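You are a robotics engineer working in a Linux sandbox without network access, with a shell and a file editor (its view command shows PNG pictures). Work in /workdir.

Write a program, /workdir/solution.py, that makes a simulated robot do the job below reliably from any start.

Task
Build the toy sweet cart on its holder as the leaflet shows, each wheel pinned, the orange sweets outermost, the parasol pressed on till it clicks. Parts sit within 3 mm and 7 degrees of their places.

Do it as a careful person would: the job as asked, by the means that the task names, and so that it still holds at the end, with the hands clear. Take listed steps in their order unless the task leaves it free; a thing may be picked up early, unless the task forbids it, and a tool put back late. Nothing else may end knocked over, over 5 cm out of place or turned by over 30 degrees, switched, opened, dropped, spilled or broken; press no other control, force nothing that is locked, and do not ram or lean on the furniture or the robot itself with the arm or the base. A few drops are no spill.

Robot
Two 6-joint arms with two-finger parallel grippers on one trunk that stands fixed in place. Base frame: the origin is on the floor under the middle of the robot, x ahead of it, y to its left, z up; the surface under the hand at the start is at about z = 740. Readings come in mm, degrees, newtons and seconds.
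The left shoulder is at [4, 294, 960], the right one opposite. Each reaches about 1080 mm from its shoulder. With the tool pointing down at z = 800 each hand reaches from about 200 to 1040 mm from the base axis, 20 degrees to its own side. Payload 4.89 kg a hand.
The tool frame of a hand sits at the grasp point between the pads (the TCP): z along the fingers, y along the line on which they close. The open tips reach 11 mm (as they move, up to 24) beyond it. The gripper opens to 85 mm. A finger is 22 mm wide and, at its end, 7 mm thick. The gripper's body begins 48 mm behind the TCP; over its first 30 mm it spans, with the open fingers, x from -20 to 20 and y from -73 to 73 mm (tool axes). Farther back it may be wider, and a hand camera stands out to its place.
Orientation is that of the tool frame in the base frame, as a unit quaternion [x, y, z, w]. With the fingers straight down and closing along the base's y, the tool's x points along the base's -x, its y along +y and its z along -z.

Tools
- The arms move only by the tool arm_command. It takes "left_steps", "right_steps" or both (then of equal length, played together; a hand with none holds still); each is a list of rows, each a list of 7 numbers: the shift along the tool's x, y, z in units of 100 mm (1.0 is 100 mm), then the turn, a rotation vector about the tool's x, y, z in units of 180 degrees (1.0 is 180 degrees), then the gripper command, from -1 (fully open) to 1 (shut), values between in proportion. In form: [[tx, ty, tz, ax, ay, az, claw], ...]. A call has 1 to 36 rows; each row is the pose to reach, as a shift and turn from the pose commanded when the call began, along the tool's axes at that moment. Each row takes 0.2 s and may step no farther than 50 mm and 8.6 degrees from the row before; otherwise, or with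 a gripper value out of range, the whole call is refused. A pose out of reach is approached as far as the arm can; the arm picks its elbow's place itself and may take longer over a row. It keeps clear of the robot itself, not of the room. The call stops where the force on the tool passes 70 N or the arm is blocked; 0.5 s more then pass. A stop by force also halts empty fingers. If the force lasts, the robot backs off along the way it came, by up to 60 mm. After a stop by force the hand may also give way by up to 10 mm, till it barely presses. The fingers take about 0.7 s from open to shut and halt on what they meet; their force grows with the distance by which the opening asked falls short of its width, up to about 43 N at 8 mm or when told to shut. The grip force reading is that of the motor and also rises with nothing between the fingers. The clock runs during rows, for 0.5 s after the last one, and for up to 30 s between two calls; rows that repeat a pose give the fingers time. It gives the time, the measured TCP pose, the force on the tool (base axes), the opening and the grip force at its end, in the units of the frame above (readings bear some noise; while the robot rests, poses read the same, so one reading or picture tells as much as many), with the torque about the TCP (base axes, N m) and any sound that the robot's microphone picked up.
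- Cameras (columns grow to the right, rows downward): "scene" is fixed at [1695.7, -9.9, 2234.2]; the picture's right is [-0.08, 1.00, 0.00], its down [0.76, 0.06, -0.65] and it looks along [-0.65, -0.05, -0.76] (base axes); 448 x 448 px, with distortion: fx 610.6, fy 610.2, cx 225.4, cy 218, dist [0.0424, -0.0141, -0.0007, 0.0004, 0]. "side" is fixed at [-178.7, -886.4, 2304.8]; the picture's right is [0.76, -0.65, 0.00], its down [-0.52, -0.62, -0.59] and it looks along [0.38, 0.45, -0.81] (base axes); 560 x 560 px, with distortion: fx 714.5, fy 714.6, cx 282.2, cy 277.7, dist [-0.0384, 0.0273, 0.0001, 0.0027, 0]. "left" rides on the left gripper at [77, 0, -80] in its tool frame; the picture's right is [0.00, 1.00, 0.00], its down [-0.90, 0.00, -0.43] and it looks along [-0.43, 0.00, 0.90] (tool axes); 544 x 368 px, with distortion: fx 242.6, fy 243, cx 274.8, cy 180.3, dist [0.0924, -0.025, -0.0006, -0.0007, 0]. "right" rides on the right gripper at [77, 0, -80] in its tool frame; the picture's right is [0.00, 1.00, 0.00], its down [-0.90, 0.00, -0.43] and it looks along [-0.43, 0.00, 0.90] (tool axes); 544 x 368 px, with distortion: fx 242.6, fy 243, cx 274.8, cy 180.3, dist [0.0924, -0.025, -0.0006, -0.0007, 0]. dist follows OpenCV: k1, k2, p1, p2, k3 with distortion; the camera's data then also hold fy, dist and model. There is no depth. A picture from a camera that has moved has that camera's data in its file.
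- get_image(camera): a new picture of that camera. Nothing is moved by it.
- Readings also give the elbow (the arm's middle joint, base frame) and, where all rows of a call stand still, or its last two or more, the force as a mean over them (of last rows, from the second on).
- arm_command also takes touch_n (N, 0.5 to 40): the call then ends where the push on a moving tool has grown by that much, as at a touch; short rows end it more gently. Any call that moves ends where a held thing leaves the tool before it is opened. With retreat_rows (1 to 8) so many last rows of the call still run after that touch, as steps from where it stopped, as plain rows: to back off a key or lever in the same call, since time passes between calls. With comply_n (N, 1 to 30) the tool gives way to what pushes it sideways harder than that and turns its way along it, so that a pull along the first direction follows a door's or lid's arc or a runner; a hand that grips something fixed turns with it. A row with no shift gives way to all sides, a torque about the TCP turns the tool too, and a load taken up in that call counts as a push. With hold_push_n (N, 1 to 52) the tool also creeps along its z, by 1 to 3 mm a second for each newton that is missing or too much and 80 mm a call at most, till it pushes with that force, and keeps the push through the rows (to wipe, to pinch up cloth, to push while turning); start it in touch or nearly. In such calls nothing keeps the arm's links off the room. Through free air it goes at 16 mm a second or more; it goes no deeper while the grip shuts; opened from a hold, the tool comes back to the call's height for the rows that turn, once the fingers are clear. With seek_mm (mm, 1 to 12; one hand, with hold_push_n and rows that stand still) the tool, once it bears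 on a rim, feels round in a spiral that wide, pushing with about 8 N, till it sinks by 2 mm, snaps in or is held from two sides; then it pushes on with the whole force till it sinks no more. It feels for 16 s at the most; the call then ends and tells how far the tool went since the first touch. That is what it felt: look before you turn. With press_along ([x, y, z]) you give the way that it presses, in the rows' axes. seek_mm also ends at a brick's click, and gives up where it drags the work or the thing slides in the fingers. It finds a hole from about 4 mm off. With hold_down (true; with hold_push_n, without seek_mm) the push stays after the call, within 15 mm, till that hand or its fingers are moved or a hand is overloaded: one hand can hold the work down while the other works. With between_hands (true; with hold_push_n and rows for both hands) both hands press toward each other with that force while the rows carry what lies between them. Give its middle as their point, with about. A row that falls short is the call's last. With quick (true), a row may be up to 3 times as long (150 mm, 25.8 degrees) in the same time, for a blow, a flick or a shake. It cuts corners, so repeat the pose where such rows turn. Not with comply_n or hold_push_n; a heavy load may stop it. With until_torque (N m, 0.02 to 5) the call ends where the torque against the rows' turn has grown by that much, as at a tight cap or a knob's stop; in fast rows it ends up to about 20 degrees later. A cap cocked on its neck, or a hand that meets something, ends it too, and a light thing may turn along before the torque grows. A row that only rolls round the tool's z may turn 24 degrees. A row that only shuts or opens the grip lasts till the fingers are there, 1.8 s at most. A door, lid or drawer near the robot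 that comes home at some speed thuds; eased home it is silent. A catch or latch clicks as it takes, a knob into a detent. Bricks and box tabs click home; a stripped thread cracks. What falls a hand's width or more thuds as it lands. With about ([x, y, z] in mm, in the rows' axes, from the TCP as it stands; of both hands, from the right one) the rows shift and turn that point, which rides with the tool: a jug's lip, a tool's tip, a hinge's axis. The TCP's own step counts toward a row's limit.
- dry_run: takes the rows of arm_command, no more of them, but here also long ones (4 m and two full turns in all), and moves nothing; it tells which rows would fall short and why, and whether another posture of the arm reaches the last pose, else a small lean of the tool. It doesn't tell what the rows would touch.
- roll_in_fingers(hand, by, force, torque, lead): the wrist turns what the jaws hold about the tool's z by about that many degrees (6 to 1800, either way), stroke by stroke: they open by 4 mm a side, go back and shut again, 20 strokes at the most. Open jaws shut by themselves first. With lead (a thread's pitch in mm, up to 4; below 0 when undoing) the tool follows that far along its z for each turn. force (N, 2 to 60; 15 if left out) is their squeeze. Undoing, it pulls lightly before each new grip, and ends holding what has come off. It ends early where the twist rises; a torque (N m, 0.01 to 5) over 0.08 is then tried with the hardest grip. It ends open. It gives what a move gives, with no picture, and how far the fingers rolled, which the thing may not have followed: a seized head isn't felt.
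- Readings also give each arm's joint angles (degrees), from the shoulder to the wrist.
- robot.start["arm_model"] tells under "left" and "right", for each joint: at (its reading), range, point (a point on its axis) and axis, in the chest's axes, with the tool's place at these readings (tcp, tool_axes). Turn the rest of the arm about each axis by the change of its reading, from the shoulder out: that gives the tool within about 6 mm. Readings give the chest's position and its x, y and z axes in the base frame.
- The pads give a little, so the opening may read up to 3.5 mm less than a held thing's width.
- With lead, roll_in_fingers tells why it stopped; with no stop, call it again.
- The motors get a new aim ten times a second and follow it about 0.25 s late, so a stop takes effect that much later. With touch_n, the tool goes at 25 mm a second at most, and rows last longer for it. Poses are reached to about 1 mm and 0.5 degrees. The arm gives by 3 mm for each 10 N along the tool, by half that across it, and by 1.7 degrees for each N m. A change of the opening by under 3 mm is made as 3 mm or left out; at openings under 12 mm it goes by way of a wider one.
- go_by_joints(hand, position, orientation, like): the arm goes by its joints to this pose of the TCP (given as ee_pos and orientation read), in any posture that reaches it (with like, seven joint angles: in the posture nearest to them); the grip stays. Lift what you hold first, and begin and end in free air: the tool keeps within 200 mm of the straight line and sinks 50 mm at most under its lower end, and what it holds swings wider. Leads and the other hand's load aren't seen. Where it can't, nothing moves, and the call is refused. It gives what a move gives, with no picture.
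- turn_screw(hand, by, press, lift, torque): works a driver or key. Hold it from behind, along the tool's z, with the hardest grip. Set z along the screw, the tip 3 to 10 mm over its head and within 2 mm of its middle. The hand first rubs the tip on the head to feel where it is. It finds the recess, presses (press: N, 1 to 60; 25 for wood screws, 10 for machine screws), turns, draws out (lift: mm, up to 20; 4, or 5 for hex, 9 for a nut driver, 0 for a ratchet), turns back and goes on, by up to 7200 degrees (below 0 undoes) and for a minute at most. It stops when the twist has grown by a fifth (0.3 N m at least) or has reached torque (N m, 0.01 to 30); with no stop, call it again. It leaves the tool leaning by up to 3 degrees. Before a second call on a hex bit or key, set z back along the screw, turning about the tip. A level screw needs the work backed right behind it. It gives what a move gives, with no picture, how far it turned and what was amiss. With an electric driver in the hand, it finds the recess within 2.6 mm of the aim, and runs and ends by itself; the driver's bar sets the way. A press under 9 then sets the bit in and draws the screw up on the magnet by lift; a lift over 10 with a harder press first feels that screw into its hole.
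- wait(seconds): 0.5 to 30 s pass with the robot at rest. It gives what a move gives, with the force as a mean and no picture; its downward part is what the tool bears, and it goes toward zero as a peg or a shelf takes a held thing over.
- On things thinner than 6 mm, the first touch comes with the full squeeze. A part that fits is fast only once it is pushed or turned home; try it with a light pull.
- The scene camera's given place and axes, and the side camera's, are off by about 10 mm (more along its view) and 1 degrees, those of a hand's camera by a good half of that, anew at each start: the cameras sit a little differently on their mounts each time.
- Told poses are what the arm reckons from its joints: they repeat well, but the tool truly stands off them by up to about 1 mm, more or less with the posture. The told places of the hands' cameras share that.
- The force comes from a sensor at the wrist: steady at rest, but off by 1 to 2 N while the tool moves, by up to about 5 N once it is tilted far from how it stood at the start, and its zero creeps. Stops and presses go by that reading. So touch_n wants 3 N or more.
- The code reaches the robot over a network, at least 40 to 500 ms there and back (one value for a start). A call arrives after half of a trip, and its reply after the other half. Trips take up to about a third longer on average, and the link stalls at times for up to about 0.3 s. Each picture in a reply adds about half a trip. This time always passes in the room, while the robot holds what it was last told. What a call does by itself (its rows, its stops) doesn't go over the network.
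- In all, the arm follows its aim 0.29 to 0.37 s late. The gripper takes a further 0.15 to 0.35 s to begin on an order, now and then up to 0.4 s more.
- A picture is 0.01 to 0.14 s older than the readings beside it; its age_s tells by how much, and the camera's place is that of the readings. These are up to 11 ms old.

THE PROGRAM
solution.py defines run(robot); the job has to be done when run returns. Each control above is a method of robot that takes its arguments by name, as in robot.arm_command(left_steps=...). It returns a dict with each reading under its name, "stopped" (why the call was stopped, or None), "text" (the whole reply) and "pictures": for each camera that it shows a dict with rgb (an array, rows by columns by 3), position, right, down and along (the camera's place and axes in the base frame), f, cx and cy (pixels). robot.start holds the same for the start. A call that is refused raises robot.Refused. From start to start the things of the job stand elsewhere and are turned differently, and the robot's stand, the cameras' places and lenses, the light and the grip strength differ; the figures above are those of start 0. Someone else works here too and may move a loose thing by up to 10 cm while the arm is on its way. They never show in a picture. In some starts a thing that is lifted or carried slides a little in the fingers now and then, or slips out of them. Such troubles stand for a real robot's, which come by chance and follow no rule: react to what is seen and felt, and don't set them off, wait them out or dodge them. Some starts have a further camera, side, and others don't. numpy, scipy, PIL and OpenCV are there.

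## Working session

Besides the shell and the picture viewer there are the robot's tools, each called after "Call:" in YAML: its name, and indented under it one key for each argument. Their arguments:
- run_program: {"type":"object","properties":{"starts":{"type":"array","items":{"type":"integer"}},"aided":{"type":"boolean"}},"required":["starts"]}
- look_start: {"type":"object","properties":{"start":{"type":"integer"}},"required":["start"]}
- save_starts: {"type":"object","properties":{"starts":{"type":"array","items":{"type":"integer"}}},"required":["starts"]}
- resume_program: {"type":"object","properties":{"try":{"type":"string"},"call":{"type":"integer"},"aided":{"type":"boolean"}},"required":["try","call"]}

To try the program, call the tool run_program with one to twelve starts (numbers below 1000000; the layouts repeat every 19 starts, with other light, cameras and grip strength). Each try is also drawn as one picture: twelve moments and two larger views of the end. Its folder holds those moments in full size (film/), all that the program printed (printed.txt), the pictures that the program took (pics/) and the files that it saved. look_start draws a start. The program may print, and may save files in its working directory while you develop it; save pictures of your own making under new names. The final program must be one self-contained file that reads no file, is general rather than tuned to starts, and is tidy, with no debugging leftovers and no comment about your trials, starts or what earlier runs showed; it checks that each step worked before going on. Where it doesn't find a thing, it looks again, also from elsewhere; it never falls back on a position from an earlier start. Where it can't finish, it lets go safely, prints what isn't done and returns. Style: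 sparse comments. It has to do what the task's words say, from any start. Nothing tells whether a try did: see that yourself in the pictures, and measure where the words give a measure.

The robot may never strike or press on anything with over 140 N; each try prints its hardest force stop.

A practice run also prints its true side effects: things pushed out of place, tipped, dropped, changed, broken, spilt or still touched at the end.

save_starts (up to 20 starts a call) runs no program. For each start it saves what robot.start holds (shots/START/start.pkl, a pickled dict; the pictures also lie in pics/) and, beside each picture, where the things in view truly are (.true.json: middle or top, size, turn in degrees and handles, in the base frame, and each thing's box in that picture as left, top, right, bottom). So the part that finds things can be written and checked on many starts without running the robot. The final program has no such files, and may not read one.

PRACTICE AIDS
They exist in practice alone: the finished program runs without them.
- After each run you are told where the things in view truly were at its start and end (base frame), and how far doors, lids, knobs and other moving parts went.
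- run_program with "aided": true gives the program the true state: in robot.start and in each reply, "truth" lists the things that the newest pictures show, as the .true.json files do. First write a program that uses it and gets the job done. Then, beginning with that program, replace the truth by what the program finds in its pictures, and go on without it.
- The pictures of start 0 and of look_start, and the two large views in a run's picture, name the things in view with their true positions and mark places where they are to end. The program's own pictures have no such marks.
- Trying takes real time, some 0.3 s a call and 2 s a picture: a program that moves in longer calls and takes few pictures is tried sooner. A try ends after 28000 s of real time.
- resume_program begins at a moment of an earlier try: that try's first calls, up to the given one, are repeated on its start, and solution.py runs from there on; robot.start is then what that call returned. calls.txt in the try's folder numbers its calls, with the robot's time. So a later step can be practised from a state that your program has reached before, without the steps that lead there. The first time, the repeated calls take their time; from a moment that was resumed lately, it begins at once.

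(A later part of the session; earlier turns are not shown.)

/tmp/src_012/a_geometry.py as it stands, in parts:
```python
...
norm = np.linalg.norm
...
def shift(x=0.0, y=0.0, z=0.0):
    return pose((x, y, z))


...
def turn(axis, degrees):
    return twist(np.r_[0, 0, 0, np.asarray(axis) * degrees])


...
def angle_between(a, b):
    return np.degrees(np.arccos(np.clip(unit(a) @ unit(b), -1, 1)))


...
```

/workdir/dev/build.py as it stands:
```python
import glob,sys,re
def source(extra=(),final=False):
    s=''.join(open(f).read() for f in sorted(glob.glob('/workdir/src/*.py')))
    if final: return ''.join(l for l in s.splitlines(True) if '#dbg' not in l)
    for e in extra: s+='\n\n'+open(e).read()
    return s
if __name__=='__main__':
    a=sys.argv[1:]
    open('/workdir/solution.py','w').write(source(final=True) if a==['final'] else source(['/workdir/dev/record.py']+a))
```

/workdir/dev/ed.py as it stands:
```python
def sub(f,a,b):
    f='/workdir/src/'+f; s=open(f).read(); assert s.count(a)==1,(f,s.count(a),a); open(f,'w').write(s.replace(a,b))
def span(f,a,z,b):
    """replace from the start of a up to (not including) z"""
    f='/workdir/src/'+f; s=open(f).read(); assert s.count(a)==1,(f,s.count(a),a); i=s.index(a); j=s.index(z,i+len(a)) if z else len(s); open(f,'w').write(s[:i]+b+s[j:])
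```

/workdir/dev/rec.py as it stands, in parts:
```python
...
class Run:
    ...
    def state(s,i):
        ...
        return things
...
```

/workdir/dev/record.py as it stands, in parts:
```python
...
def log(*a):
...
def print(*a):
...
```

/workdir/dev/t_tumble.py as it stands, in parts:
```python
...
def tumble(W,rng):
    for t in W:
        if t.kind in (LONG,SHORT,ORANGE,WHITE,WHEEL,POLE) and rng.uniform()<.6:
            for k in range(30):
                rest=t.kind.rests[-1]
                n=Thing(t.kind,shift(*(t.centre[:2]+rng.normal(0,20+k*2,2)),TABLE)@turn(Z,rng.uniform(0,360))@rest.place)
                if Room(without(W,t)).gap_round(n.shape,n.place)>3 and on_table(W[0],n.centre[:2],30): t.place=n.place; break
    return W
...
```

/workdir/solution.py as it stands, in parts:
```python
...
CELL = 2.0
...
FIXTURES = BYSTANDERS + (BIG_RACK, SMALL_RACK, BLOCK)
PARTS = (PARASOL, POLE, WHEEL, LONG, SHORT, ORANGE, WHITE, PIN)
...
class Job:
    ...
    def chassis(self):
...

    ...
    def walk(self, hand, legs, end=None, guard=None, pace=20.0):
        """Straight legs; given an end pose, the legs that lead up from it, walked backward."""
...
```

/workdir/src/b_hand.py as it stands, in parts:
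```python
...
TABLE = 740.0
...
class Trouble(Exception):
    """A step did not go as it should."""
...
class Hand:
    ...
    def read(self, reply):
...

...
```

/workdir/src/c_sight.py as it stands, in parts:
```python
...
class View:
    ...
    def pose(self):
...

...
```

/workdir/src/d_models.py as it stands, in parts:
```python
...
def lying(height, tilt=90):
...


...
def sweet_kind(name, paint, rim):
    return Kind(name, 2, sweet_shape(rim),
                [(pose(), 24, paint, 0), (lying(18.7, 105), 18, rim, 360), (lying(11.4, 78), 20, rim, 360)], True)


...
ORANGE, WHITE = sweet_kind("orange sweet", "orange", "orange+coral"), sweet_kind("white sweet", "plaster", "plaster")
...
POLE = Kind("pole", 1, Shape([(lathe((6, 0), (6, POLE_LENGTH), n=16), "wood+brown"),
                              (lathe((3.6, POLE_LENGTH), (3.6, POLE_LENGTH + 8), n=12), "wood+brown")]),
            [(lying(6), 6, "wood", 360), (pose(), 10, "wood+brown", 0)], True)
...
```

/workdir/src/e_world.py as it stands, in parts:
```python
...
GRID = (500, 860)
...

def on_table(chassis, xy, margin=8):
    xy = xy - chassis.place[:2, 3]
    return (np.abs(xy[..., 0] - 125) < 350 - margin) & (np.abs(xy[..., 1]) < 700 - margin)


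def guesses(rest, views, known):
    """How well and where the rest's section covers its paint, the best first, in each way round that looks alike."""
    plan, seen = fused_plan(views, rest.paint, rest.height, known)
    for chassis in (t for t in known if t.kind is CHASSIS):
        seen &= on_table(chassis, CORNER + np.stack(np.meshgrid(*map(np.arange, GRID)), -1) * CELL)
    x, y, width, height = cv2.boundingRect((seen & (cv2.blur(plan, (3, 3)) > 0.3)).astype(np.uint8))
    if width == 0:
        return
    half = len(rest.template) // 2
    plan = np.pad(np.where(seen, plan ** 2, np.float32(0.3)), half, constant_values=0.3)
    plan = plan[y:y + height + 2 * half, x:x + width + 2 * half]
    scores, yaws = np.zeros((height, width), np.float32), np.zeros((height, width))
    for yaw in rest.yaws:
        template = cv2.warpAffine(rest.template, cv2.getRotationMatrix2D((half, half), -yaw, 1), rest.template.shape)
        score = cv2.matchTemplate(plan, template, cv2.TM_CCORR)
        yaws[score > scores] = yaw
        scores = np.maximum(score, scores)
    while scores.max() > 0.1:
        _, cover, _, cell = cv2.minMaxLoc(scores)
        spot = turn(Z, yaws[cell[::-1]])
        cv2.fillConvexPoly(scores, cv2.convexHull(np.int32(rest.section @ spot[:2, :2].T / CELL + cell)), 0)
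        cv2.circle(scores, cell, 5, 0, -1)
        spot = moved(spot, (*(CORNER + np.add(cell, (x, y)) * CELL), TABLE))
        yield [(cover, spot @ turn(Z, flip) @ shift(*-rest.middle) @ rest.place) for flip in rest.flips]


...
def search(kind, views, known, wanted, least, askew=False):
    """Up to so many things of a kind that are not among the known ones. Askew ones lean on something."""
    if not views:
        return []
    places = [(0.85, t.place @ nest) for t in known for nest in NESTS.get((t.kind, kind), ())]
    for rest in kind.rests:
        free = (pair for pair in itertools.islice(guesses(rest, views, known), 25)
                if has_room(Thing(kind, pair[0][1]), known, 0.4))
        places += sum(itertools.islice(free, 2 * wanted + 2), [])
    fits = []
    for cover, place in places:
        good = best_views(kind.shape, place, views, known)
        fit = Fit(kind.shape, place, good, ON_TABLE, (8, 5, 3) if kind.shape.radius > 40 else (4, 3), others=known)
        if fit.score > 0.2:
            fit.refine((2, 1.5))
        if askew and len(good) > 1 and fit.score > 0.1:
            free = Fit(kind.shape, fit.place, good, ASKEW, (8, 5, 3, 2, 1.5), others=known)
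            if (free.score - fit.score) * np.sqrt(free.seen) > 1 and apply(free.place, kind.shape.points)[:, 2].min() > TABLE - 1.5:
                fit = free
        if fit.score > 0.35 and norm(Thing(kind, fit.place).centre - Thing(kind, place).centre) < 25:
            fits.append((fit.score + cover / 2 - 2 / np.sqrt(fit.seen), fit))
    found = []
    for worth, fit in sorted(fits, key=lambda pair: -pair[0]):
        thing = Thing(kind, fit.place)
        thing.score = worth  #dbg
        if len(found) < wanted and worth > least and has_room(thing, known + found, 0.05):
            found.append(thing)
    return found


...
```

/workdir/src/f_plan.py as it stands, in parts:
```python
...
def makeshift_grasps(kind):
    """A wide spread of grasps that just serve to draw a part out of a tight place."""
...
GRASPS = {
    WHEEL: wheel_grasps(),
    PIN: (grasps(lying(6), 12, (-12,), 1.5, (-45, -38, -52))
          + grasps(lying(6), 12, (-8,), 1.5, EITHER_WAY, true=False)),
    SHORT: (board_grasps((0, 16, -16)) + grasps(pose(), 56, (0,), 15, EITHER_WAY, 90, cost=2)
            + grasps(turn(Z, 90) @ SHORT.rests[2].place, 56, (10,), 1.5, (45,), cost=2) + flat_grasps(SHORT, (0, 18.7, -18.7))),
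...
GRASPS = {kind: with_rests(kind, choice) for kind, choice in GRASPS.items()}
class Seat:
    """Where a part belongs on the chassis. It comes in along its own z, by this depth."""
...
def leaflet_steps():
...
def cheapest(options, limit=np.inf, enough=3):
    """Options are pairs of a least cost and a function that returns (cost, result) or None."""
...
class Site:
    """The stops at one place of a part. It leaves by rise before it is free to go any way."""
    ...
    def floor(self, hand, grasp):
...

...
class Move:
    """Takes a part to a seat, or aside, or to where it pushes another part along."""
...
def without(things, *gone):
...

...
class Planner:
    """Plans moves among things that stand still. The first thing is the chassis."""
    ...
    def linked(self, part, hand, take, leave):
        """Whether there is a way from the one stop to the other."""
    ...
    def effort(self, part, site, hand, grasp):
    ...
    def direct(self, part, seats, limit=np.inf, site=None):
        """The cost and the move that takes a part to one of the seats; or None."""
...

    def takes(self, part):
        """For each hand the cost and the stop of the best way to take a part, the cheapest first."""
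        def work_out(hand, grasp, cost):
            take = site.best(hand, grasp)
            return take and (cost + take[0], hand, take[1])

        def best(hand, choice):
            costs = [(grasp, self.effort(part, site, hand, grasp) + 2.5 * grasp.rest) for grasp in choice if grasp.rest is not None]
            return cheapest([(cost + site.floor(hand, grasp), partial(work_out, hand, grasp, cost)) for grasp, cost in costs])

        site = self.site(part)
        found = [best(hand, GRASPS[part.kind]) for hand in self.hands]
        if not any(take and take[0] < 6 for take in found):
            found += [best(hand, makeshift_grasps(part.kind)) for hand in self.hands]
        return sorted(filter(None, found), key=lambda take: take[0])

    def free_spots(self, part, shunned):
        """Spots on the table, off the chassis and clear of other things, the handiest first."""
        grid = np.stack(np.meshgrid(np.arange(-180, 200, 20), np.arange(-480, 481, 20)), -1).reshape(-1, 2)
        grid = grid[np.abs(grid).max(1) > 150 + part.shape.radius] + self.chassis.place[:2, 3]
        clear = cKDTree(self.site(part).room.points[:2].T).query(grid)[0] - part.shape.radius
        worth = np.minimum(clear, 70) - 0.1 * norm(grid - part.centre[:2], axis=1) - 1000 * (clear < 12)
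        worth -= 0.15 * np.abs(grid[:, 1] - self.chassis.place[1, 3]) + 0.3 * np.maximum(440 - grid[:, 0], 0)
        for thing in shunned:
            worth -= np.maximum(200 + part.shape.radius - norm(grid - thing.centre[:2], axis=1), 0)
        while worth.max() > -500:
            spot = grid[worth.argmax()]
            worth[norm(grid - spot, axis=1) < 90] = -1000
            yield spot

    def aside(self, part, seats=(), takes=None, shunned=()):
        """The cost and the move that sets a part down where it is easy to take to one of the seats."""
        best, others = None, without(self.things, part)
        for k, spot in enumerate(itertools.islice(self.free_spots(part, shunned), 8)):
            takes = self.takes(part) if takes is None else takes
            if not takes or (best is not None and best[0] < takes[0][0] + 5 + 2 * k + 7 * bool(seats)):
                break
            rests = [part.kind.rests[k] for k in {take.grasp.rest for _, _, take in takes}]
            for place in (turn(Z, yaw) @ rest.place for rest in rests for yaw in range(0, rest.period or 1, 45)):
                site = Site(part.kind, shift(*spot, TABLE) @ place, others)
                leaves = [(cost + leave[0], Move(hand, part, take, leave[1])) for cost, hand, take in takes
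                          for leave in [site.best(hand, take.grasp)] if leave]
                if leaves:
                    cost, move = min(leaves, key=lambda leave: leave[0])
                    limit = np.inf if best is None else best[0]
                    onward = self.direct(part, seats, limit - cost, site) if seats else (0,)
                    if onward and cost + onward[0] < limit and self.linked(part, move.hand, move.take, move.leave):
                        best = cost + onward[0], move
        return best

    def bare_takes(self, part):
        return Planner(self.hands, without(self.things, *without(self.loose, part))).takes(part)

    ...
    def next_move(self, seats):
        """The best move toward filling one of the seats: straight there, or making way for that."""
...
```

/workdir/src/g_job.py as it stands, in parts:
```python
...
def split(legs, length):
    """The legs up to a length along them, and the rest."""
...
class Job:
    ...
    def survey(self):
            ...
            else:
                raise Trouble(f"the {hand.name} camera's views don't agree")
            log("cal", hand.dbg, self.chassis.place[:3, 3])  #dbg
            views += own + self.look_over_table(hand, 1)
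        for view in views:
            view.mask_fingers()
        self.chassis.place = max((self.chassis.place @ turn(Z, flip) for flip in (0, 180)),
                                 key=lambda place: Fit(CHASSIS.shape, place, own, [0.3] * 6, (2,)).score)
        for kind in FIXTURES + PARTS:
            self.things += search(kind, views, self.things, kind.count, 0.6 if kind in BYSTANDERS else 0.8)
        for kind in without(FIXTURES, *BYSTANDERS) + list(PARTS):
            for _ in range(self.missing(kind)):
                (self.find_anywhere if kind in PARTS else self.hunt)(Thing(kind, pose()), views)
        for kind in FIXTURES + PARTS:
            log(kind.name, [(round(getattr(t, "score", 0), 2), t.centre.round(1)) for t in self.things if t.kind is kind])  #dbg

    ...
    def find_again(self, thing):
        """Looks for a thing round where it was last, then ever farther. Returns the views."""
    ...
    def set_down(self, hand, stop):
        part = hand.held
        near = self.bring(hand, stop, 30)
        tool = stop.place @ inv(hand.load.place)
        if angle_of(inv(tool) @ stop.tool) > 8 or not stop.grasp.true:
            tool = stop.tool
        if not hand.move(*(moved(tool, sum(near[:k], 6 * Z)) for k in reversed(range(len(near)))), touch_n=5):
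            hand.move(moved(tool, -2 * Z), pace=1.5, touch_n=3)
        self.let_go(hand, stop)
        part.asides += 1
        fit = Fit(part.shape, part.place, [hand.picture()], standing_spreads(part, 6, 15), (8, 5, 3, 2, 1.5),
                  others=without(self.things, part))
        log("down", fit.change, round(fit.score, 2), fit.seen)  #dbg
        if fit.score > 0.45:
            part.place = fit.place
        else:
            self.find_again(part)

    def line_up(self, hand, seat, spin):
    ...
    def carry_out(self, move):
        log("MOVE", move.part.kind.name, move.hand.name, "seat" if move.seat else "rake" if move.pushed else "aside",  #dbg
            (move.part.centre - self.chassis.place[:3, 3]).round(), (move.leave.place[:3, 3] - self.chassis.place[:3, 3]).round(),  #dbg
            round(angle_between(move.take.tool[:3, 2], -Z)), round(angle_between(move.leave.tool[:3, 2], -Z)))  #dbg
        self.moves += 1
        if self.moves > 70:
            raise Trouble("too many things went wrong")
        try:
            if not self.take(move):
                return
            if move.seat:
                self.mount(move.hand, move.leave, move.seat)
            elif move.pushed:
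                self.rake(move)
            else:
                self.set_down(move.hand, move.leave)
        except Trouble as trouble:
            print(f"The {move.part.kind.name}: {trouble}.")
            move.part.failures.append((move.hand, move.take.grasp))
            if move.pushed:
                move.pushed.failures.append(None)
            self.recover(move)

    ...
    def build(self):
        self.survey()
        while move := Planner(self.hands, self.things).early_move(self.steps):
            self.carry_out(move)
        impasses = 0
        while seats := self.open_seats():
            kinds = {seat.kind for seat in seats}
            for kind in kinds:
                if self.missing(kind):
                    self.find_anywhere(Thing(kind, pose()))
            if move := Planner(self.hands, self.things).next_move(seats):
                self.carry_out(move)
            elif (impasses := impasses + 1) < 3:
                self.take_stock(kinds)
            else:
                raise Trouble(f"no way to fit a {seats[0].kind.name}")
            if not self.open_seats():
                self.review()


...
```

```bash
cd /workdir && export OMP_NUM_THREADS=1 OPENBLAS_NUM_THREADS=1 && cat dev/t_plan.py && python3 - <<'E'
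exec(open('dev/ed.py').read())
sub('d_models.py','(lying(18.7, 105), 18, rim, 360), (lying(11.4, 78), 20, rim, 360)','(lying(11.4, 78), 20, rim, 360), (lying(18.7, 105), 18, rim, 360)')
span('f_plan.py','    def takes(self, part):','    def free_spots','''    def takes(self, part):
        """For each hand and each rest to leave a part in, the cost and the stop of the best take; the cheapest first."""
        def work_out(hand, grasp, cost):
            take = site.best(hand, grasp)
            return take and (cost + take[0], hand, take[1])

        def best(hand, rest, choice):
            costs = [(grasp, self.effort(part, site, hand, grasp) + 2.5 * rest) for grasp in choice if grasp.rest == rest]
            return cheapest([(cost + site.floor(hand, grasp), partial(work_out, hand, grasp, cost)) for grasp, cost in costs])

        site, ways = self.site(part), list(itertools.product(self.hands, range(len(part.kind.rests))))
        found = [best(*way, GRASPS[part.kind]) for way in ways]
        if not any(take and take[0] < 6 for take in found):
            found += [best(*way, makeshift_grasps(part.kind)) for way in ways]
        return sorted(filter(None, found), key=lambda take: take[0])

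''')
span('f_plan.py','    def aside(self','    def bare_takes','''    def righting(self, part, site, rest):
        """About what it will cost to get a part from a site in this rest into a better rest."""
        costs = (self.effort(part, site, hand, grasp) + site.best(hand, grasp)[0]
                 for hand, grasp in itertools.product(self.hands, GRASPS[part.kind])
                 if grasp.rest in range(rest) and site.best(hand, grasp))
        return min(costs, default=12 if rest else 0)

    def aside(self, part, seats=(), takes=None, shunned=()):
        """The cost and the move that sets a part down where it is easy to take to one of the seats."""
        best, others = None, without(self.things, part)
        for k, spot in enumerate(itertools.islice(self.free_spots(part, shunned), 8)):
            takes = self.takes(part) if takes is None else takes
            if not takes or (best is not None and best[0] < takes[0][0] + 5 + 2 * k + 7 * bool(seats)):
                break
            for n, rest in enumerate(part.kind.rests):
                suited = [take for take in takes if take[2].grasp.rest == n]
                for yaw in range(0, rest.period or 1, 45) if suited else ():
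                    site = Site(part.kind, shift(*spot, TABLE) @ turn(Z, yaw) @ rest.place, others)
                    cost, move = min(((cost + leave[0], Move(hand, part, take, leave[1])) for cost, hand, take in suited
                                      for leave in [site.best(hand, take.grasp)] if leave),
                                     key=lambda leave: leave[0], default=(np.inf, None))
                    limit = np.inf if best is None else best[0]
                    if cost < limit:
                        onward = self.direct(part, seats, limit - cost, site) if seats else (self.righting(part, site, n),)
                        if onward and cost + onward[0] < limit and self.linked(part, move.hand, move.take, move.leave):
                            best = cost + onward[0], move
        return best

''')
sub('g_job.py','''        if fit.score > 0.45:
            part.place = fit.place
        else:
            self.find_again(part)
''','''        if fit.score > 0.45 and not stop.grasp.rest:
            part.place = fit.place
        else:
            self.find_again(part)
''')
sub('g_job.py','''raise Trouble(f"no way to fit a {seats[0].kind.name}")''','''raise Trouble(f"no way to fit the next {seats[0].kind.name}")''')
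s=open('dev/t_tumble.py').read().replace("rest=t.kind.rests[-1]","rest=t.kind.rests[rng.integers(t.kind is not POLE,len(t.kind.rests))]")
open('dev/t_tumble.py','w').write(s)
E
cat > dev/t_sw2.py <<'E'
exec(open('/workdir/dev/rec.py').read())
for run,i,kind in (('016_start59',513,WHITE),('016_start61',505,ORANGE),('016_start61',442+3,ORANGE)):
    r=Run(run); th=r.state(min(k for k in r.snap if k>i)); H=list(r.H.values())
    for t in th:
        if t.seat is not None: t.seat=Seat(t.kind,pose(),1); t.seat.part=t
    part=[t for t in th if t.kind is kind and t.seat is None][0]
    seats=[s for s in leaflet_steps()[3] if s.kind is kind and all(norm(t.place[:3,3]-(th[0].place@s.place)[:3,3])>10 for t in th)]
    for k in range(4):
        t0=time.time(); m=Planner(H,th).next_move(seats)
        print(run,m.part.kind.name,m.hand.name,m.seat is not None,m.take.grasp.rest,round(angle_between(m.take.tool[:3,2],-Z)),round(angle_between(m.leave.tool[:3,2],-Z)),round(time.time()-t0,1))
        m.part.place=m.leave.place; m.part.asides+=1
        if m.seat: break
E
python3 dev/t_sw2.py
```

```text
exec(open('/workdir/dev/env.py').read())
def rehearse(hands,W,verbose=False):
    cart=W[0]; out=[]; steps=leaflet_steps()
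    def do(m,tag=''):
        p=m.part; others=without(W,p); R=Room(others)
        g=[R.gaps(m.hand,st.tool,st.opening)[:2].min() for st in (m.take,m.leave)]
        load=Thing(p.kind,inv(m.take.grasp.tool))
        r=R.route(m.hand,moved(m.take.tool,m.take.rise+sum(m.take.loaded)),moved(m.leave.tool,m.leave.rise+sum(m.leave.loaded)),m.take.grasp.width,load)
        out.append('%s%s%s%s:%d/%d'%(tag if m.seat or tag else '~',p.kind.name[:2] if p.kind is not WHITE else 'ws',m.hand.name[0].upper(),'' if r else 'NOROUTE',g[0],angle_between(m.take.tool[:3,2],-Z)))
        if m.pushed: out.append('RAKE%s'%(m.push.round(),)); m.pushed.place=moved(m.pushed.place,m.push*.8); m2=Planner(hands,W).aside(p,takes=[(0,m.hand,m.take)],shunned=[m.pushed]); m=m2[1]
        p.place=m.leave.place
        if m.seat: p.seat,m.seat.part=m.seat,p
        else: p.asides+=1
    while (m:=Planner(hands,W).early_move(steps)): do(m,'^')
    for seats in steps:
        while (free:=[q for q in seats if q.part is None]):
            m=Planner(hands,W).next_move(free)
            if m: do(m)
            else:
                q=free[0]; p=[p for p in W if p.kind is q.kind and p.seat is None][0]
                pickle.dump([(t.kind.name,t.place,None if t.seat is None else sum(steps,[]).index(t.seat),t.asides) for t in W],open('/tmp/fail_%s_%s.pkl'%(s,p.kind.name[:5]),'wb'))
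                out.append('\n  FAIL %s %s %d'%(p.kind.name,tuple((p.centre-cart.place[:3,3])[:2].astype(int).tolist()),heading(p.place[:3,2 if p.kind.round else 0])))
                p.seat,q.part,p.place=q,p,cart.place@q.place
    return out
if __name__=='__main__':
  for s in list(eval(sys.argv[1]))[int(sys.argv[2])::2] if len(sys.argv)>2 else eval(sys.argv[1]):
    r=Fake(start_of(s)); hands=[Hand(r,k) for k in('left','right')]; t0=time.time()
    print(s,' '.join(rehearse(hands,world_of(s))),round(time.time()-t0),flush=True)
016_start59 white sweet right False 1 2 25 0.9
016_start59 white sweet right True 0 23 55 0.2
016_start61 orange sweet left False 1 2 25 5.0
016_start61 orange sweet right False 0 13 65 1.1
016_start61 orange sweet right True 0 20 20 0.6
016_start61 orange sweet left False 1 16 45 4.3
016_start61 orange sweet right False 0 13 65 0.9
016_start61 orange sweet left True 0 20 20 0.4
```

```bash
cd /workdir && export OMP_NUM_THREADS=1 OPENBLAS_NUM_THREADS=1 && (python3 dev/t_plan.py "range(19)" > /tmp/plan.txt 2>&1 & python3 dev/t_tumble.py "range(19)" > /tmp/tumble.txt 2>&1; wait); grep -c . /tmp/plan.txt /tmp/tumble.txt
```

```text
Still running in the background as job /tmp/bash_jobs.1000/6af7851f0a9d (pid 8307).
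```

```bash
cd /workdir; python3 - <<'E'
for f in ('/tmp/plan.txt','/tmp/tumble.txt'):
    t=open(f).read()
    import re
    for blk in re.split(r'\n(?=\d+ )',t.strip()):
        w=blk.split(); print(f[5:9],w[0],'moves',sum(':' in x for x in w),'time',w[-1],re.findall(r'FAIL[^:]*? -?\d+ |NOROUTE|Error.*',blk))
E
```

```text
plan 0 moves 22 time 82 []
plan 1 moves 23 time 75 []
plan 2 moves 19 time 27 []
plan 3 moves 21 time 42 []
plan 4 moves 20 time 59 []
plan 5 moves 22 time 33 []
plan 6 moves 22 time 94 []
plan 7 moves 22 time 51 []
plan 8 moves 22 time 51 []
plan 9 moves 21 time 28 []
plan 10 moves 23 time 64 []
plan 11 moves 20 time 24 []
plan 12 moves 22 time 38 []
plan 13 moves 22 time 42 []
plan 14 moves 24 time 110 []
plan 15 moves 22 time 34 []
plan 16 moves 23 time 51 []
plan 17 moves 21 time 34 []
plan 18 moves 21 time 70 []
tumb 0 moves 23 time 62 []
tumb 1 moves 25 time 87 []
tumb 2 moves 22 time 23 []
tumb 3 moves 24 time 47 []
tumb 4 moves 24 time 55 []
tumb 5 moves 26 time 42 []
tumb 6 moves 25 time 80 []
tumb 7 moves 25 time 38 []
tumb 8 moves 26 time 66 []
tumb 9 moves 25 time 36 []
tumb 10 moves 25 time 60 []
tumb 11 moves 26 time 192 []
tumb 12 moves 24 time 41 []
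tumb 13 moves 25 time 36 []
tumb 14 moves 25 time 142 ['FAIL pin (73, 9) -148 ']
tumb 15 moves 23 time 30 []
tumb 16 moves 27 time 46 []
tumb 17 moves 22 time 31 []
```

```bash
cd /workdir; tail -1 /tmp/tumble.txt | cut -c1-20; for s in 52 56 57 58 60 62; do echo "== $s"; grep -E "PRINT|SLID|doubt|found" runs/016_start$s/log.txt | sed -e 's/  */ /g' -e 's/\(\.[0-9][0-9]\)[0-9]*/\1/g' -e 's/PRINT //' | grep -v "it slipped out" | cut -c1-70 | tr '\n' ';'; echo; done; python3 - <<'E'
import glob,re
for f in sorted(glob.glob('/workdir/runs/016_*/log.txt')):
    cur=None; out=[]
    for l in open(f):
        if ' MOVE ' in l:
            cur=[] if ' seat ' in l else None
            if cur is not None: out.append(cur); cur.append(l.split()[2][:3]+l.split()[-1])
        elif cur is not None:
            m=re.match(r'\d+ poke \[.*?\] (\S+)',l)
            if m: cur.append('%.0f'%float(m.group(1)))
            m=re.match(r'\d+ push \d+ (\S+)',l)
            if m: cur.append('p%.0f'%float(m.group(1)))
    print(f.split('/')[3],' | '.join(' '.join(c) for c in out if len(c)>2))
E
```

```text
18 ^piL:4/57 ^wsR:12
== 52
61 found pin [649.66 40.46 745.96] 0.93 89.95;107 HOOK drop long board 76;114 found long board [583.21 508.26 756.62] 1.21 0.09;122 found pin [649.39 40.03 746.63] 0.94 89.88;155 found pin [668.19 10.94 746.11] 0.96 89.96;189 found pin [735.06 -29.88 746.23] 1.18 89.98;220 HOOK drop wheel 39;227 found wheel [852.03 331.49 751.04] 1.01 0.29;473 HOOK drop orange sweet 40;481 found orange sweet [406.11 60.95 761.78] 1.17 0.05;551 HOOK drop white sweet 46;559 found white sweet [567.29 -65.53 755.83] 1.23 77.97;621 doubt white sweet [ 616.73 -171.52 761.56] 0.02 61;629 found white sweet [ 547.14 -225.44 761.55] 1.25 0.10;
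== 56
66 SLID orange sweet [ 1.84 -2.04 -2.83] 7.06;99 The pin: it isn't in the fingers.;108 found pin [718.67 17.56 746.25] 1.08 89.95;234 The pin: it isn't in the fingers.;242 found pin [759.39 378.03 746.43] 1.10 89.96;455 HOOK drop white sweet 50;463 found white sweet [461.52 -59.94 752.93] 1.29 105.28;548 HOOK drop pole 43;555 found pole [ 607.48 -435.94 807.61] 0.98 0.07;
== 57
84 HOOK drop short board 109;92 found short board [584.14 32.06 755.9 ] 1.05 0.05;177 HOOK drop wheel 68;185 found wheel [407.28 264.11 751.18] 1.05 0.19;389 HOOK drop orange sweet 46;396 found orange sweet [ 629.79 -413.1 752.72] 1.02 105.08;408 HOOK drop white sweet 48;417 found white sweet [495.51 10.45 761.35] 1.12 0.07;546 HOOK drop long board 108;553 found long board [538.36 136.41 756.18] 1.10 0.03;
== 58
66 HOOK drop orange sweet 41;75 found orange sweet [588.3 210.95 761.61] 1.05 0.04;89 SLID pin [0.75 2.41 0.04] 7.32;125 HOOK drop wheel 71;132 found wheel [600.03 543.94 750.76] 1.03 0.16;344 HOOK drop pin 109;359 found pin [ 372.71 -230.71 745.99] 0.96 89.99;479 HOOK drop white sweet 55;487 found white sweet [657.39 -89.54 752.85] 1.29 103.76;517 HOOK drop long board 109;525 found long board [417.51 146.22 756.38] 1.10 0.24;629 SLID long board [-1.18 0.03 0.34] 6.11;661 HOOK drop pole 38;669 found pole [ 474.29 -295.08 806.89] 0.94 0.15;
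== 60
87 found pin [722.26 194.36 746.26] 1.09 89.95;137 HOOK drop wheel 32;144 found wheel [883.8 -90. 768.1] 1.13 89.94;202 found pin [646.92 469.63 746.43] 0.96 89.95;301 SLID pin [ 1.1 1.85 -0.47] 7.02;356 HOOK drop short board 110;363 found short board [752.55 479.4 756.17] 0.96 0.16;400 HOOK drop orange sweet 42;408 found orange sweet [ 765.17 -334.07 755.98] 1.14 78.08;419 HOOK drop white sweet 42;427 found white sweet [594.3 86.82 752.46] 1.28 104.48;472 doubt orange sweet [918.18 90.48 762.13] 0.0 54;479 found orange sweet [864.88 145.99 761.89] 0.97 0.15;507 HOOK drop long board 62;515 found long board [847.66 198.96 756.1 ] 0.96 0.04;651 HOOK drop pole 46;658 found pole [1183.95 -318.13 799.99] 0.86 0.00;688 found pole [ 716.4 -192. 808.32] 0.86 0.06;723 found parasol [ 913.41 -289.12 761.83] 0.99 0.21;
== 62
96 found wheel [778.96 28.5 768.32] 1.08 90.07;146 HOOK drop wheel 49;153 found wheel [ 377.81 -120.13 768.27] 1.12 89.99;197 The pin: the robot is in its own way.;204 found pin [427.33 353.62 746.58] 1.12 89.99;233 The pin: it isn't in the fingers.;242 found pin [ 714.19 -276.64 746.18] 0.90 90.01;271 HOOK drop pin 50;279 found pin [ 616.66 -271.91 746.26] 1.18 89.97;445 HOOK drop white sweet 52;452 found white sweet [ 751.75 -199.61 761.55] 1.27 0.06;483 HOOK drop orange sweet 51;491 found orange sweet [ 411.13 -160.9 753.05] 0.93 105.25;
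016_start52 whe35 37 39 -0 | pin38 13 12 -1 | ora20 4 4 4 5 5 4 5 6 7 1 | whi0 7 7 1
016_start56 
016_start57 whi55 6 5 -0 | whi40 6 -0 | lon0 2 2 2 8 2 p2 p2 p2 | lon20 10 7 6 7 5 3 p3 p3 p3
016_start58 lon20 7 5 5 4 3 3 3 p-0
016_start59 pin38 12 -1
016_start60 lon0 3 4 3 9 3 p3 p3 p3
016_start61 
016_start62 pin38 10 -1
```

```bash
cd /workdir && export OMP_NUM_THREADS=1 OPENBLAS_NUM_THREADS=1 && grep -n "on_table\|guesses(" src/*.py dev/*.py | cut -c1-170 && python3 - <<'E'
exec(open('dev/ed.py').read())
span('e_world.py','def on_table','def guesses','''def on_table(chassis, xy, margin):
    """The margin is left at the far edge and at the ends, where the room shows behind the table."""
    xy = xy - chassis.place[:2, 3]
    return (xy[..., 0] > -217) & (xy[..., 0] < 475 - margin) & (np.abs(xy[..., 1]) < 700 - margin)


''')
sub('e_world.py','def guesses(rest, views, known):','def guesses(rest, views, known, margin=8):')
sub('e_world.py','''np.stack(np.meshgrid(*map(np.arange, GRID)), -1) * CELL)''','''np.stack(np.meshgrid(*map(np.arange, GRID)), -1) * CELL, margin)''')
sub('e_world.py','''itertools.islice(guesses(rest, views, known), 25)''','''itertools.islice(guesses(rest, views, known, 60 if kind in PARTS else 8), 25)''')
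E
python3 dev/build.py final && wc solution.py && awk 'length>130{print FILENAME": "FNR": "length}' solution.py | wc -l; awk 'length>120' solution.py | wc -l; cat src/a_geometry.py; python3 - <<'E'
import ast,collections
src=open('/workdir/solution.py').read(); t=ast.parse(src)
loads=collections.Counter(n.id for n in ast.walk(t) if isinstance(n,ast.Name) and isinstance(n.ctx,ast.Load))
attrs=collections.Counter(n.attr for n in ast.walk(t) if isinstance(n,ast.Attribute) and isinstance(n.ctx,ast.Load))
for n in ast.walk(t):
    if isinstance(n,(ast.FunctionDef,ast.ClassDef)) and not loads[n.name] and not attrs[n.name] and not n.name.startswith('__'): print('unused def',n.name)
    if isinstance(n,ast.Name) and isinstance(n.ctx,ast.Store) and not loads[n.id] and n.id!='_': print('unused name',n.id,n.lineno)
    if isinstance(n,ast.Attribute) and isinstance(n.ctx,ast.Store) and not attrs[n.attr]: print('unused attr',n.attr,n.lineno)
    if isinstance(n,ast.FunctionDef):
        L={m.id for m in ast.walk(n) if isinstance(m,ast.Name) and isinstance(m.ctx,ast.Load)}
        for m in ast.walk(n):
            if isinstance(m,ast.Name) and isinstance(m.ctx,ast.Store) and m.id not in L and m.id!='_': print('unused local',n.name,m.id,m.lineno)
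            if isinstance(m,ast.arg) and m.arg not in L and m.arg!='self': print('unused arg',n.name,m.arg)
    if isinstance(n,(ast.Import,ast.ImportFrom)):
        for a in n.names:
            if not loads[a.asname or a.name]: print('unused import',a.name)
E
```

```text
src/e_world.py:40:def on_table(chassis, xy, margin=8):
src/e_world.py:45:def guesses(rest, views, known):
src/e_world.py:49:        seen &= on_table(chassis, CORNER + np.stack(np.meshgrid(*map(np.arange, GRID)), -1) * CELL)
src/e_world.py:99:        free = (pair for pair in itertools.islice(guesses(rest, views, known), 25)
src/e_world.py:125:            for view in views for pair in itertools.islice(guesses(CHASSIS.rests[0], [view], []), 3) for _, place in pair]
dev/t_tumble.py:8:                if Room(without(W,t)).gap_round(n.shape,n.place)>3 and on_table(W[0],n.centre[:2],30): t.place=n.place; break
  2093  12834 104516 solution.py
3
30
"""Builds the toy sweet cart: wheels, pins, short boards, sweets, long boards, pole, parasol.

Lengths are in mm. Poses are 4x4 matrices in the base frame unless a name says otherwise.
"""
import itertools
from contextlib import suppress
from functools import cache, partial

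import cv2
import numpy as np
from scipy.optimize import least_squares
from scipy.spatial import ConvexHull, cKDTree
from scipy.spatial.transform import Rotation

X, Y, Z = np.eye(3)
inv = np.linalg.inv
norm = np.linalg.norm


# ---------------------------------------------------------------- geometry

def unit(v):
    v = np.asarray(v, float)
    return v / np.maximum(norm(v, axis=-1, keepdims=True), 1e-12)


def pose(position=(0, 0, 0), rotation=None):
    m = np.eye(4)
    m[:3, 3] = position
    if rotation is not None:
        m[:3, :3] = rotation
    return m


def shift(x=0.0, y=0.0, z=0.0):
    return pose((x, y, z))


def twist(d):
    """Pose from a shift (mm) and a rotation vector (degrees)."""
    return pose(d[:3], cv2.Rodrigues(np.radians(np.asarray(d[3:6], float)))[0])


def untwist(m):
    return np.r_[m[:3, 3], Rotation.from_matrix(m[:3, :3]).as_rotvec(degrees=True)]


def turn(axis, degrees):
    return twist(np.r_[0, 0, 0, np.asarray(axis) * degrees])


def apply(m, points):
    return np.asarray(points, float) @ m[:3, :3].T + m[:3, 3]


def moved(m, offset):
    return pose(m[:3, 3] + offset, m[:3, :3])


def angle_between(a, b):
    return np.degrees(np.arccos(np.clip(unit(a) @ unit(b), -1, 1)))


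def angle_of(m):
    return np.degrees(np.arccos(np.clip((np.trace(m[:3, :3]) - 1) / 2, -1, 1)))


def heading(v):
    return np.degrees(np.arctan2(v[1], v[0]))


def swing(a, b):
    """The least rotation that takes direction a to b."""
    axis = np.cross(a, b)
    if norm(axis) < 1e-9:
        axis = np.cross(a, X if abs(unit(a)[0]) < 0.9 else Y)
    return turn(unit(axis), angle_between(a, b))


def box(x0, x1, y0, y1, z0, z1):
    return np.array(list(itertools.product((x0, x1), (y0, y1), (z0, z1))), float)


def ring(radius, z=0.0, n=32):
    a = np.arange(n) * 2 * np.pi / n
    radius = radius * (1 + (np.pi / n) ** 2 / 3)
    return np.c_[radius * np.cos(a), radius * np.sin(a), np.full(n, float(z))]


def lathe(*profile, n=24):
    return np.vstack([ring(r, z, n) for r, z in profile])


def rod(a, b, radius, n=10):
    a, b = np.asarray(a, float), np.asarray(b, float)
    return apply(moved(swing(Z, b - a), a), lathe((radius, 0), (radius, norm(b - a)), n=n))


def rectangle(x0, x1, y0, y1, z):
    return np.array([(x0, y0, z), (x1, y0, z), (x1, y1, z), (x0, y1, z)], float)


class Shape:
    """Convex painted solids, plus marks: closed outlines on them with a paint on their left."""

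    def __init__(self, solids, marks=()):
        groups = [points for points, _ in list(solids) + list(marks)]
        ends = np.cumsum([len(g) for g in groups])
        spans = [np.arange(e - len(g), e) for g, e in zip(groups, ends)]
        self.points = np.vstack(groups)
        self.solids = spans[:len(solids)]
        self.paints = np.array([paint for _, paint in solids])
        self.marks = [(span, paint) for span, (_, paint) in zip(spans[len(solids):], marks)]
        self.hulls = [ConvexHull(points) for points, _ in solids]
        planes = [np.unique(h.equations.round(5), axis=0) for h in self.hulls]
        self.planes = np.vstack(planes)
        self.first_plane = np.cumsum([0] + [len(p) for p in planes[:-1]])
        self.middle = (self.points.min(0) + self.points.max(0)) / 2
        self.radius = norm(self.points - self.middle, axis=1).max()
        cloud = np.random.default_rng(0).uniform(self.points.min(0), self.points.max(0), (1500, 3))
        self.core = cloud[self.distance(cloud) < -0.5][:300]
        self._skins = {}

    def entry(self, eye, targets):
        """For each ray and solid: where the ray enters (1 at its target), or inf."""
        slope = (targets - eye).astype(np.float32) @ self.planes[:, :3].T.astype(np.float32)
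        height = (self.planes[:, :3] @ eye + self.planes[:, 3]).astype(np.float32)
        slope[np.abs(slope) < 1e-7] = 1e-7
        t = -height / slope
        enter = np.maximum.reduceat(np.where(slope < 0, t, 0), self.first_plane, axis=1)
        leave = np.minimum.reduceat(np.where(slope > 0, t, np.inf), self.first_plane, axis=1)
        return np.where(enter < leave, enter, np.inf)

    def distance(self, points):
        heights = points @ self.planes[:, :3].T + self.planes[:, 3]
        return np.maximum.reduceat(heights, self.first_plane, axis=1).min(1)

    def skin(self, spacing):
        """Points that cover the surface."""
        if spacing not in self._skins:
            found = []
            for hull in self.hulls:
                for a, b, c in hull.points[hull.simplices]:
                    n = int(max(norm(b - a), norm(c - a), norm(c - b)) / spacing * 1.3) + 1
                    i, j = np.triu_indices(n + 1)
                    found.append(a + np.outer(i / n, b - a) + np.outer((n - j) / n, c - a))
            found = np.vstack(found)
            found = found[np.argsort(-norm(found - self.middle, axis=1))]
            self._skins[spacing] = found[np.unique(np.floor(found / spacing), axis=0, return_index=True)[1]]
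        return self._skins[spacing]

    def outline(self, to_camera, view, spacing):
        """Samples along silhouettes and marks: end points, fractions, picture normals, paints."""
        q = apply(to_camera, self.points)
        uv = view.pixels(q)
        loops = [(span[cv2.convexHull(uv[span].astype(np.float32), returnPoints=False)[:, 0]], paint, k)
                 for k, (span, paint) in enumerate(zip(self.solids, self.paints)) if q[span, 2].min() > 15]
        loops += [(span[::-1], paint, -1) for span, paint in self.marks if q[span, 2].min() > 15]
        if not loops:
            return None
        i = np.concatenate([loop for loop, _, _ in loops])
        j = np.concatenate([np.roll(loop, -1) for loop, _, _ in loops])
        paint, solid = (np.concatenate([np.full(len(loop[0]), loop[k]) for loop in loops]) for k in (1, 2))
        step = uv[j] - uv[i]
        length = np.minimum(norm(step, axis=1), 1500) + 1e-9
        total = np.cumsum(length)
        at = np.arange(spacing / 2, total[-1], spacing)
        k = np.searchsorted(total, at)
        t = 1 - (total[k] - at) / length[k]
        return i[k], j[k], t, unit(step[k] @ np.array([[0, -1], [1, 0]])), paint[k], solid[k]Traceback (most recent call last):
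  File "<stdin>", line 2, in <module>
    return compile(source, filename, mode, flags,
                   _feature_version=feature_version, optimize=optimize)
  File "<unknown>", line 1673
    def look_over_table(self, hand, crosswise):
IndentationError: expected an indented block after 'for' statement on line 1671
```

```bash
cd /workdir && export OMP_NUM_THREADS=1 OPENBLAS_NUM_THREADS=1 && python3 - <<'E'
exec(open('dev/ed.py').read())
sub('g_job.py','''        for kind in FIXTURES + PARTS:
            log(kind.name''','''        for kind in FIXTURES + PARTS:  #dbg
            log(kind.name''')
sub('g_job.py','''    except Trouble as trouble:
        print(f"Stopped: {trouble}")''','''    except (Trouble, robot.Refused) as trouble:
        print(f"Stopped: {trouble}.")''')
E
cat > dev/lint.py <<'E'
import ast,collections
src=open('/workdir/solution.py').read(); t=ast.parse(src)
loads=collections.Counter(n.id for n in ast.walk(t) if isinstance(n,ast.Name) and isinstance(n.ctx,ast.Load))
attrs=collections.Counter(n.attr for n in ast.walk(t) if isinstance(n,ast.Attribute) and isinstance(n.ctx,ast.Load))
for n in ast.walk(t):
    if isinstance(n,(ast.FunctionDef,ast.ClassDef)) and not loads[n.name] and not attrs[n.name] and not n.name.startswith('__'): print('unused def',n.name)
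    if isinstance(n,ast.Name) and isinstance(n.ctx,ast.Store) and not loads[n.id] and n.id!='_': print('unused name',n.id,n.lineno)
    if isinstance(n,ast.Attribute) and isinstance(n.ctx,ast.Store) and not attrs[n.attr]: print('unused attr',n.attr,n.lineno)
    if isinstance(n,ast.FunctionDef):
        L={m.id for m in ast.walk(n) if isinstance(m,ast.Name) and isinstance(m.ctx,ast.Load)}
        for m in ast.walk(n):
            if isinstance(m,ast.Name) and isinstance(m.ctx,ast.Store) and m.id not in L and m.id!='_': print('unused local',n.name,m.id,m.lineno)
            if isinstance(m,ast.arg) and m.arg not in L and m.arg!='self': print('unused arg',n.name,m.arg)
    if isinstance(n,(ast.Import,ast.ImportFrom)):
        for a in n.names:
            if not loads[a.asname or a.name]: print('unused import',a.name)
import builtins
defined={n.id for n in ast.walk(t) if isinstance(n,ast.Name) and isinstance(n.ctx,ast.Store)}|{n.name for n in ast.walk(t) if isinstance(n,(ast.FunctionDef,ast.ClassDef,ast.ExceptHandler))}|{n.arg for n in ast.walk(t) if isinstance(n,ast.arg)}|{a.asname or a.name for n in ast.walk(t) if isinstance(n,(ast.Import,ast.ImportFrom)) for a in n.names}|set(dir(builtins))
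print('undefined',set(loads)-defined)
E
python3 dev/build.py final; python3 dev/lint.py; grep -v '#dbg' src/*.py | awk '{s=$0; sub(/^[^:]*:/,"",s); if (length(s)>120) print}' | sed 's/^src\///'
```

```text
unused def run
undefined set()
d_models.py:PIN = Kind("pin", 4, pin_shape("brass"), [(lying(6), 6, "brass", 360), (shift(z=17.2) @ turn(X, 180), 12, "brass", 0)], True)
e_world.py:            if (free.score - fit.score) * np.sqrt(free.seen) > 1 and apply(free.place, kind.shape.points)[:, 2].min() > TABLE - 1.5:
e_world.py:            for view in views for pair in itertools.islice(guesses(CHASSIS.rests[0], [view], []), 3) for _, place in pair]
e_world.py:        return np.concatenate([x / spreads] + [weight @ untwist(inv(frame) @ view.tool @ mount @ seen @ inv(place) @ frame)
e_world.py:            fit = Fit(chassis.shape, moved(chassis.place, (dx, dy, 0)), [view], (20, 20, 20, 2, 2, 3), (7, 5, 3, 2, 1.5, 1.5))
f_plan.py:    return [Grasp(inv(place) @ over(x, low, lean, yaw, width) @ turn(Z, roll), width, cost + abs(x - spots[0]) / 20, true)
f_plan.py:    sweet = [(0, 0, 30, (0, 0), (2, 11), 8, 20, 1, 150)] + [(k, 0, 30, (-19, -14), (2, 8), 45, 0, 1, 200) for k in (1, 2)]
f_plan.py:        settled = over(0, random.uniform(*lows), lean, face, width) @ turn(Z, roll + 180 * (lean < random.uniform(-40, 40)))
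f_plan.py:            + grasps(turn(Z, 90) @ SHORT.rests[2].place, 56, (10,), 1.5, (45,), cost=2) + flat_grasps(SHORT, (0, 18.7, -18.7))),
f_plan.py:    LONG: board_grasps((0, 25, -25, 45, -45, 62, -62)) + flat_grasps(LONG, (9.3, -9.3, 27.8, -27.8, 46.3, -46.3, 64.8, -64.8)),
f_plan.py:        [Seat(WHEEL, shift(s * AXLE[0], side * 66.3, AXLE[1]) @ turn(Z, -90 * side) @ lying(0), 41, 2) for s, side in corners],
f_plan.py:                if None not in lines and all(self.gaps(hand, p, opening, load).min() >= ROOMY for p in [a] + sum(lines, [])):
f_plan.py:            tips = tools[:, 2, 3] + tools[:, 2, 2] * fingertip(grasp.width) - np.abs(tools[:, 2, :2]) @ (11, grasp.width / 2 + 9)
f_plan.py:            self.goals[seat, near] = None if blocked else Site(seat.kind, place, others, place[:3, 2] * seat.travel, True)
f_plan.py:            goal = grasp.true and seat.kind is part.kind and cost + site.floor(hand, grasp) < limit and self.goal(seat, part)
f_plan.py:        """For each hand and each rest to leave a part in, the cost and the stop of the best take; the cheapest first."""
f_plan.py:            costs = [(grasp, self.effort(part, site, hand, grasp) + 2.5 * rest) for grasp in choice if grasp.rest == rest]
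f_plan.py:            return cheapest([(cost + site.floor(hand, grasp), partial(work_out, hand, grasp, cost)) for grasp, cost in costs])
f_plan.py:                        onward = self.direct(part, seats, limit - cost, site) if seats else (self.righting(part, site, n),)
f_plan.py:                    if min(room.gap_round(LONG.shape, moved(start, push)), room.gap_round(part.shape, moved(part.place, push))) < 2:
f_plan.py:        buried = not self.bare_takes(part) or (norm(part.centre - self.chassis.centre) < 150 and len(part.failures) % 4 == 3)
f_plan.py:        stuck = (self.freeing_move(part, seats) for part in blockers + parts if part in blockers or not self.takes(part))
g_job.py:                hidden = np.mean([any((t.shape.entry(apply(inv(t.place), eye), apply(inv(t.place), [target + d])) < 0.97).any()
g_job.py:            if (thing.seat is None and thing is not view.hand.held and thing.kind not in BYSTANDERS and not thing.checked
g_job.py:                    and norm((thing.centre - spot)[:2]) < reach and view.share_seen(thing.shape, thing.place, others) > 0.6):
g_job.py:        starts = [moved(frame @ turn(Y, tilt) @ inv(frame) @ place, -drop * Z) for tilt in (0, 7, -7) for drop in (0, 3, 6, 10)]
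g_job.py:        fit, *slid = (Fit(part.shape, start, [view], (0.6, 0.6, 0.15, loose, 0.7, loose), (3, 2, 1.5), frame) for start in starts)
g_job.py:        fit = Fit(part.shape, part.place, [view], standing_spreads(part, 2.5, 5), (5, 3, 2, 1.5), others=without(self.things, part))
g_job.py:            above = [moved(hand.aim, up * (seat.travel - 1 - left())), *[moved(home, offset + up * (seat.travel - 1))] * 2]
g_job.py:                hand.move(moved(home, offset + up * (left() + 1)), moved(home, offset - up * 5), pace=2.5, touch_n=force)
```

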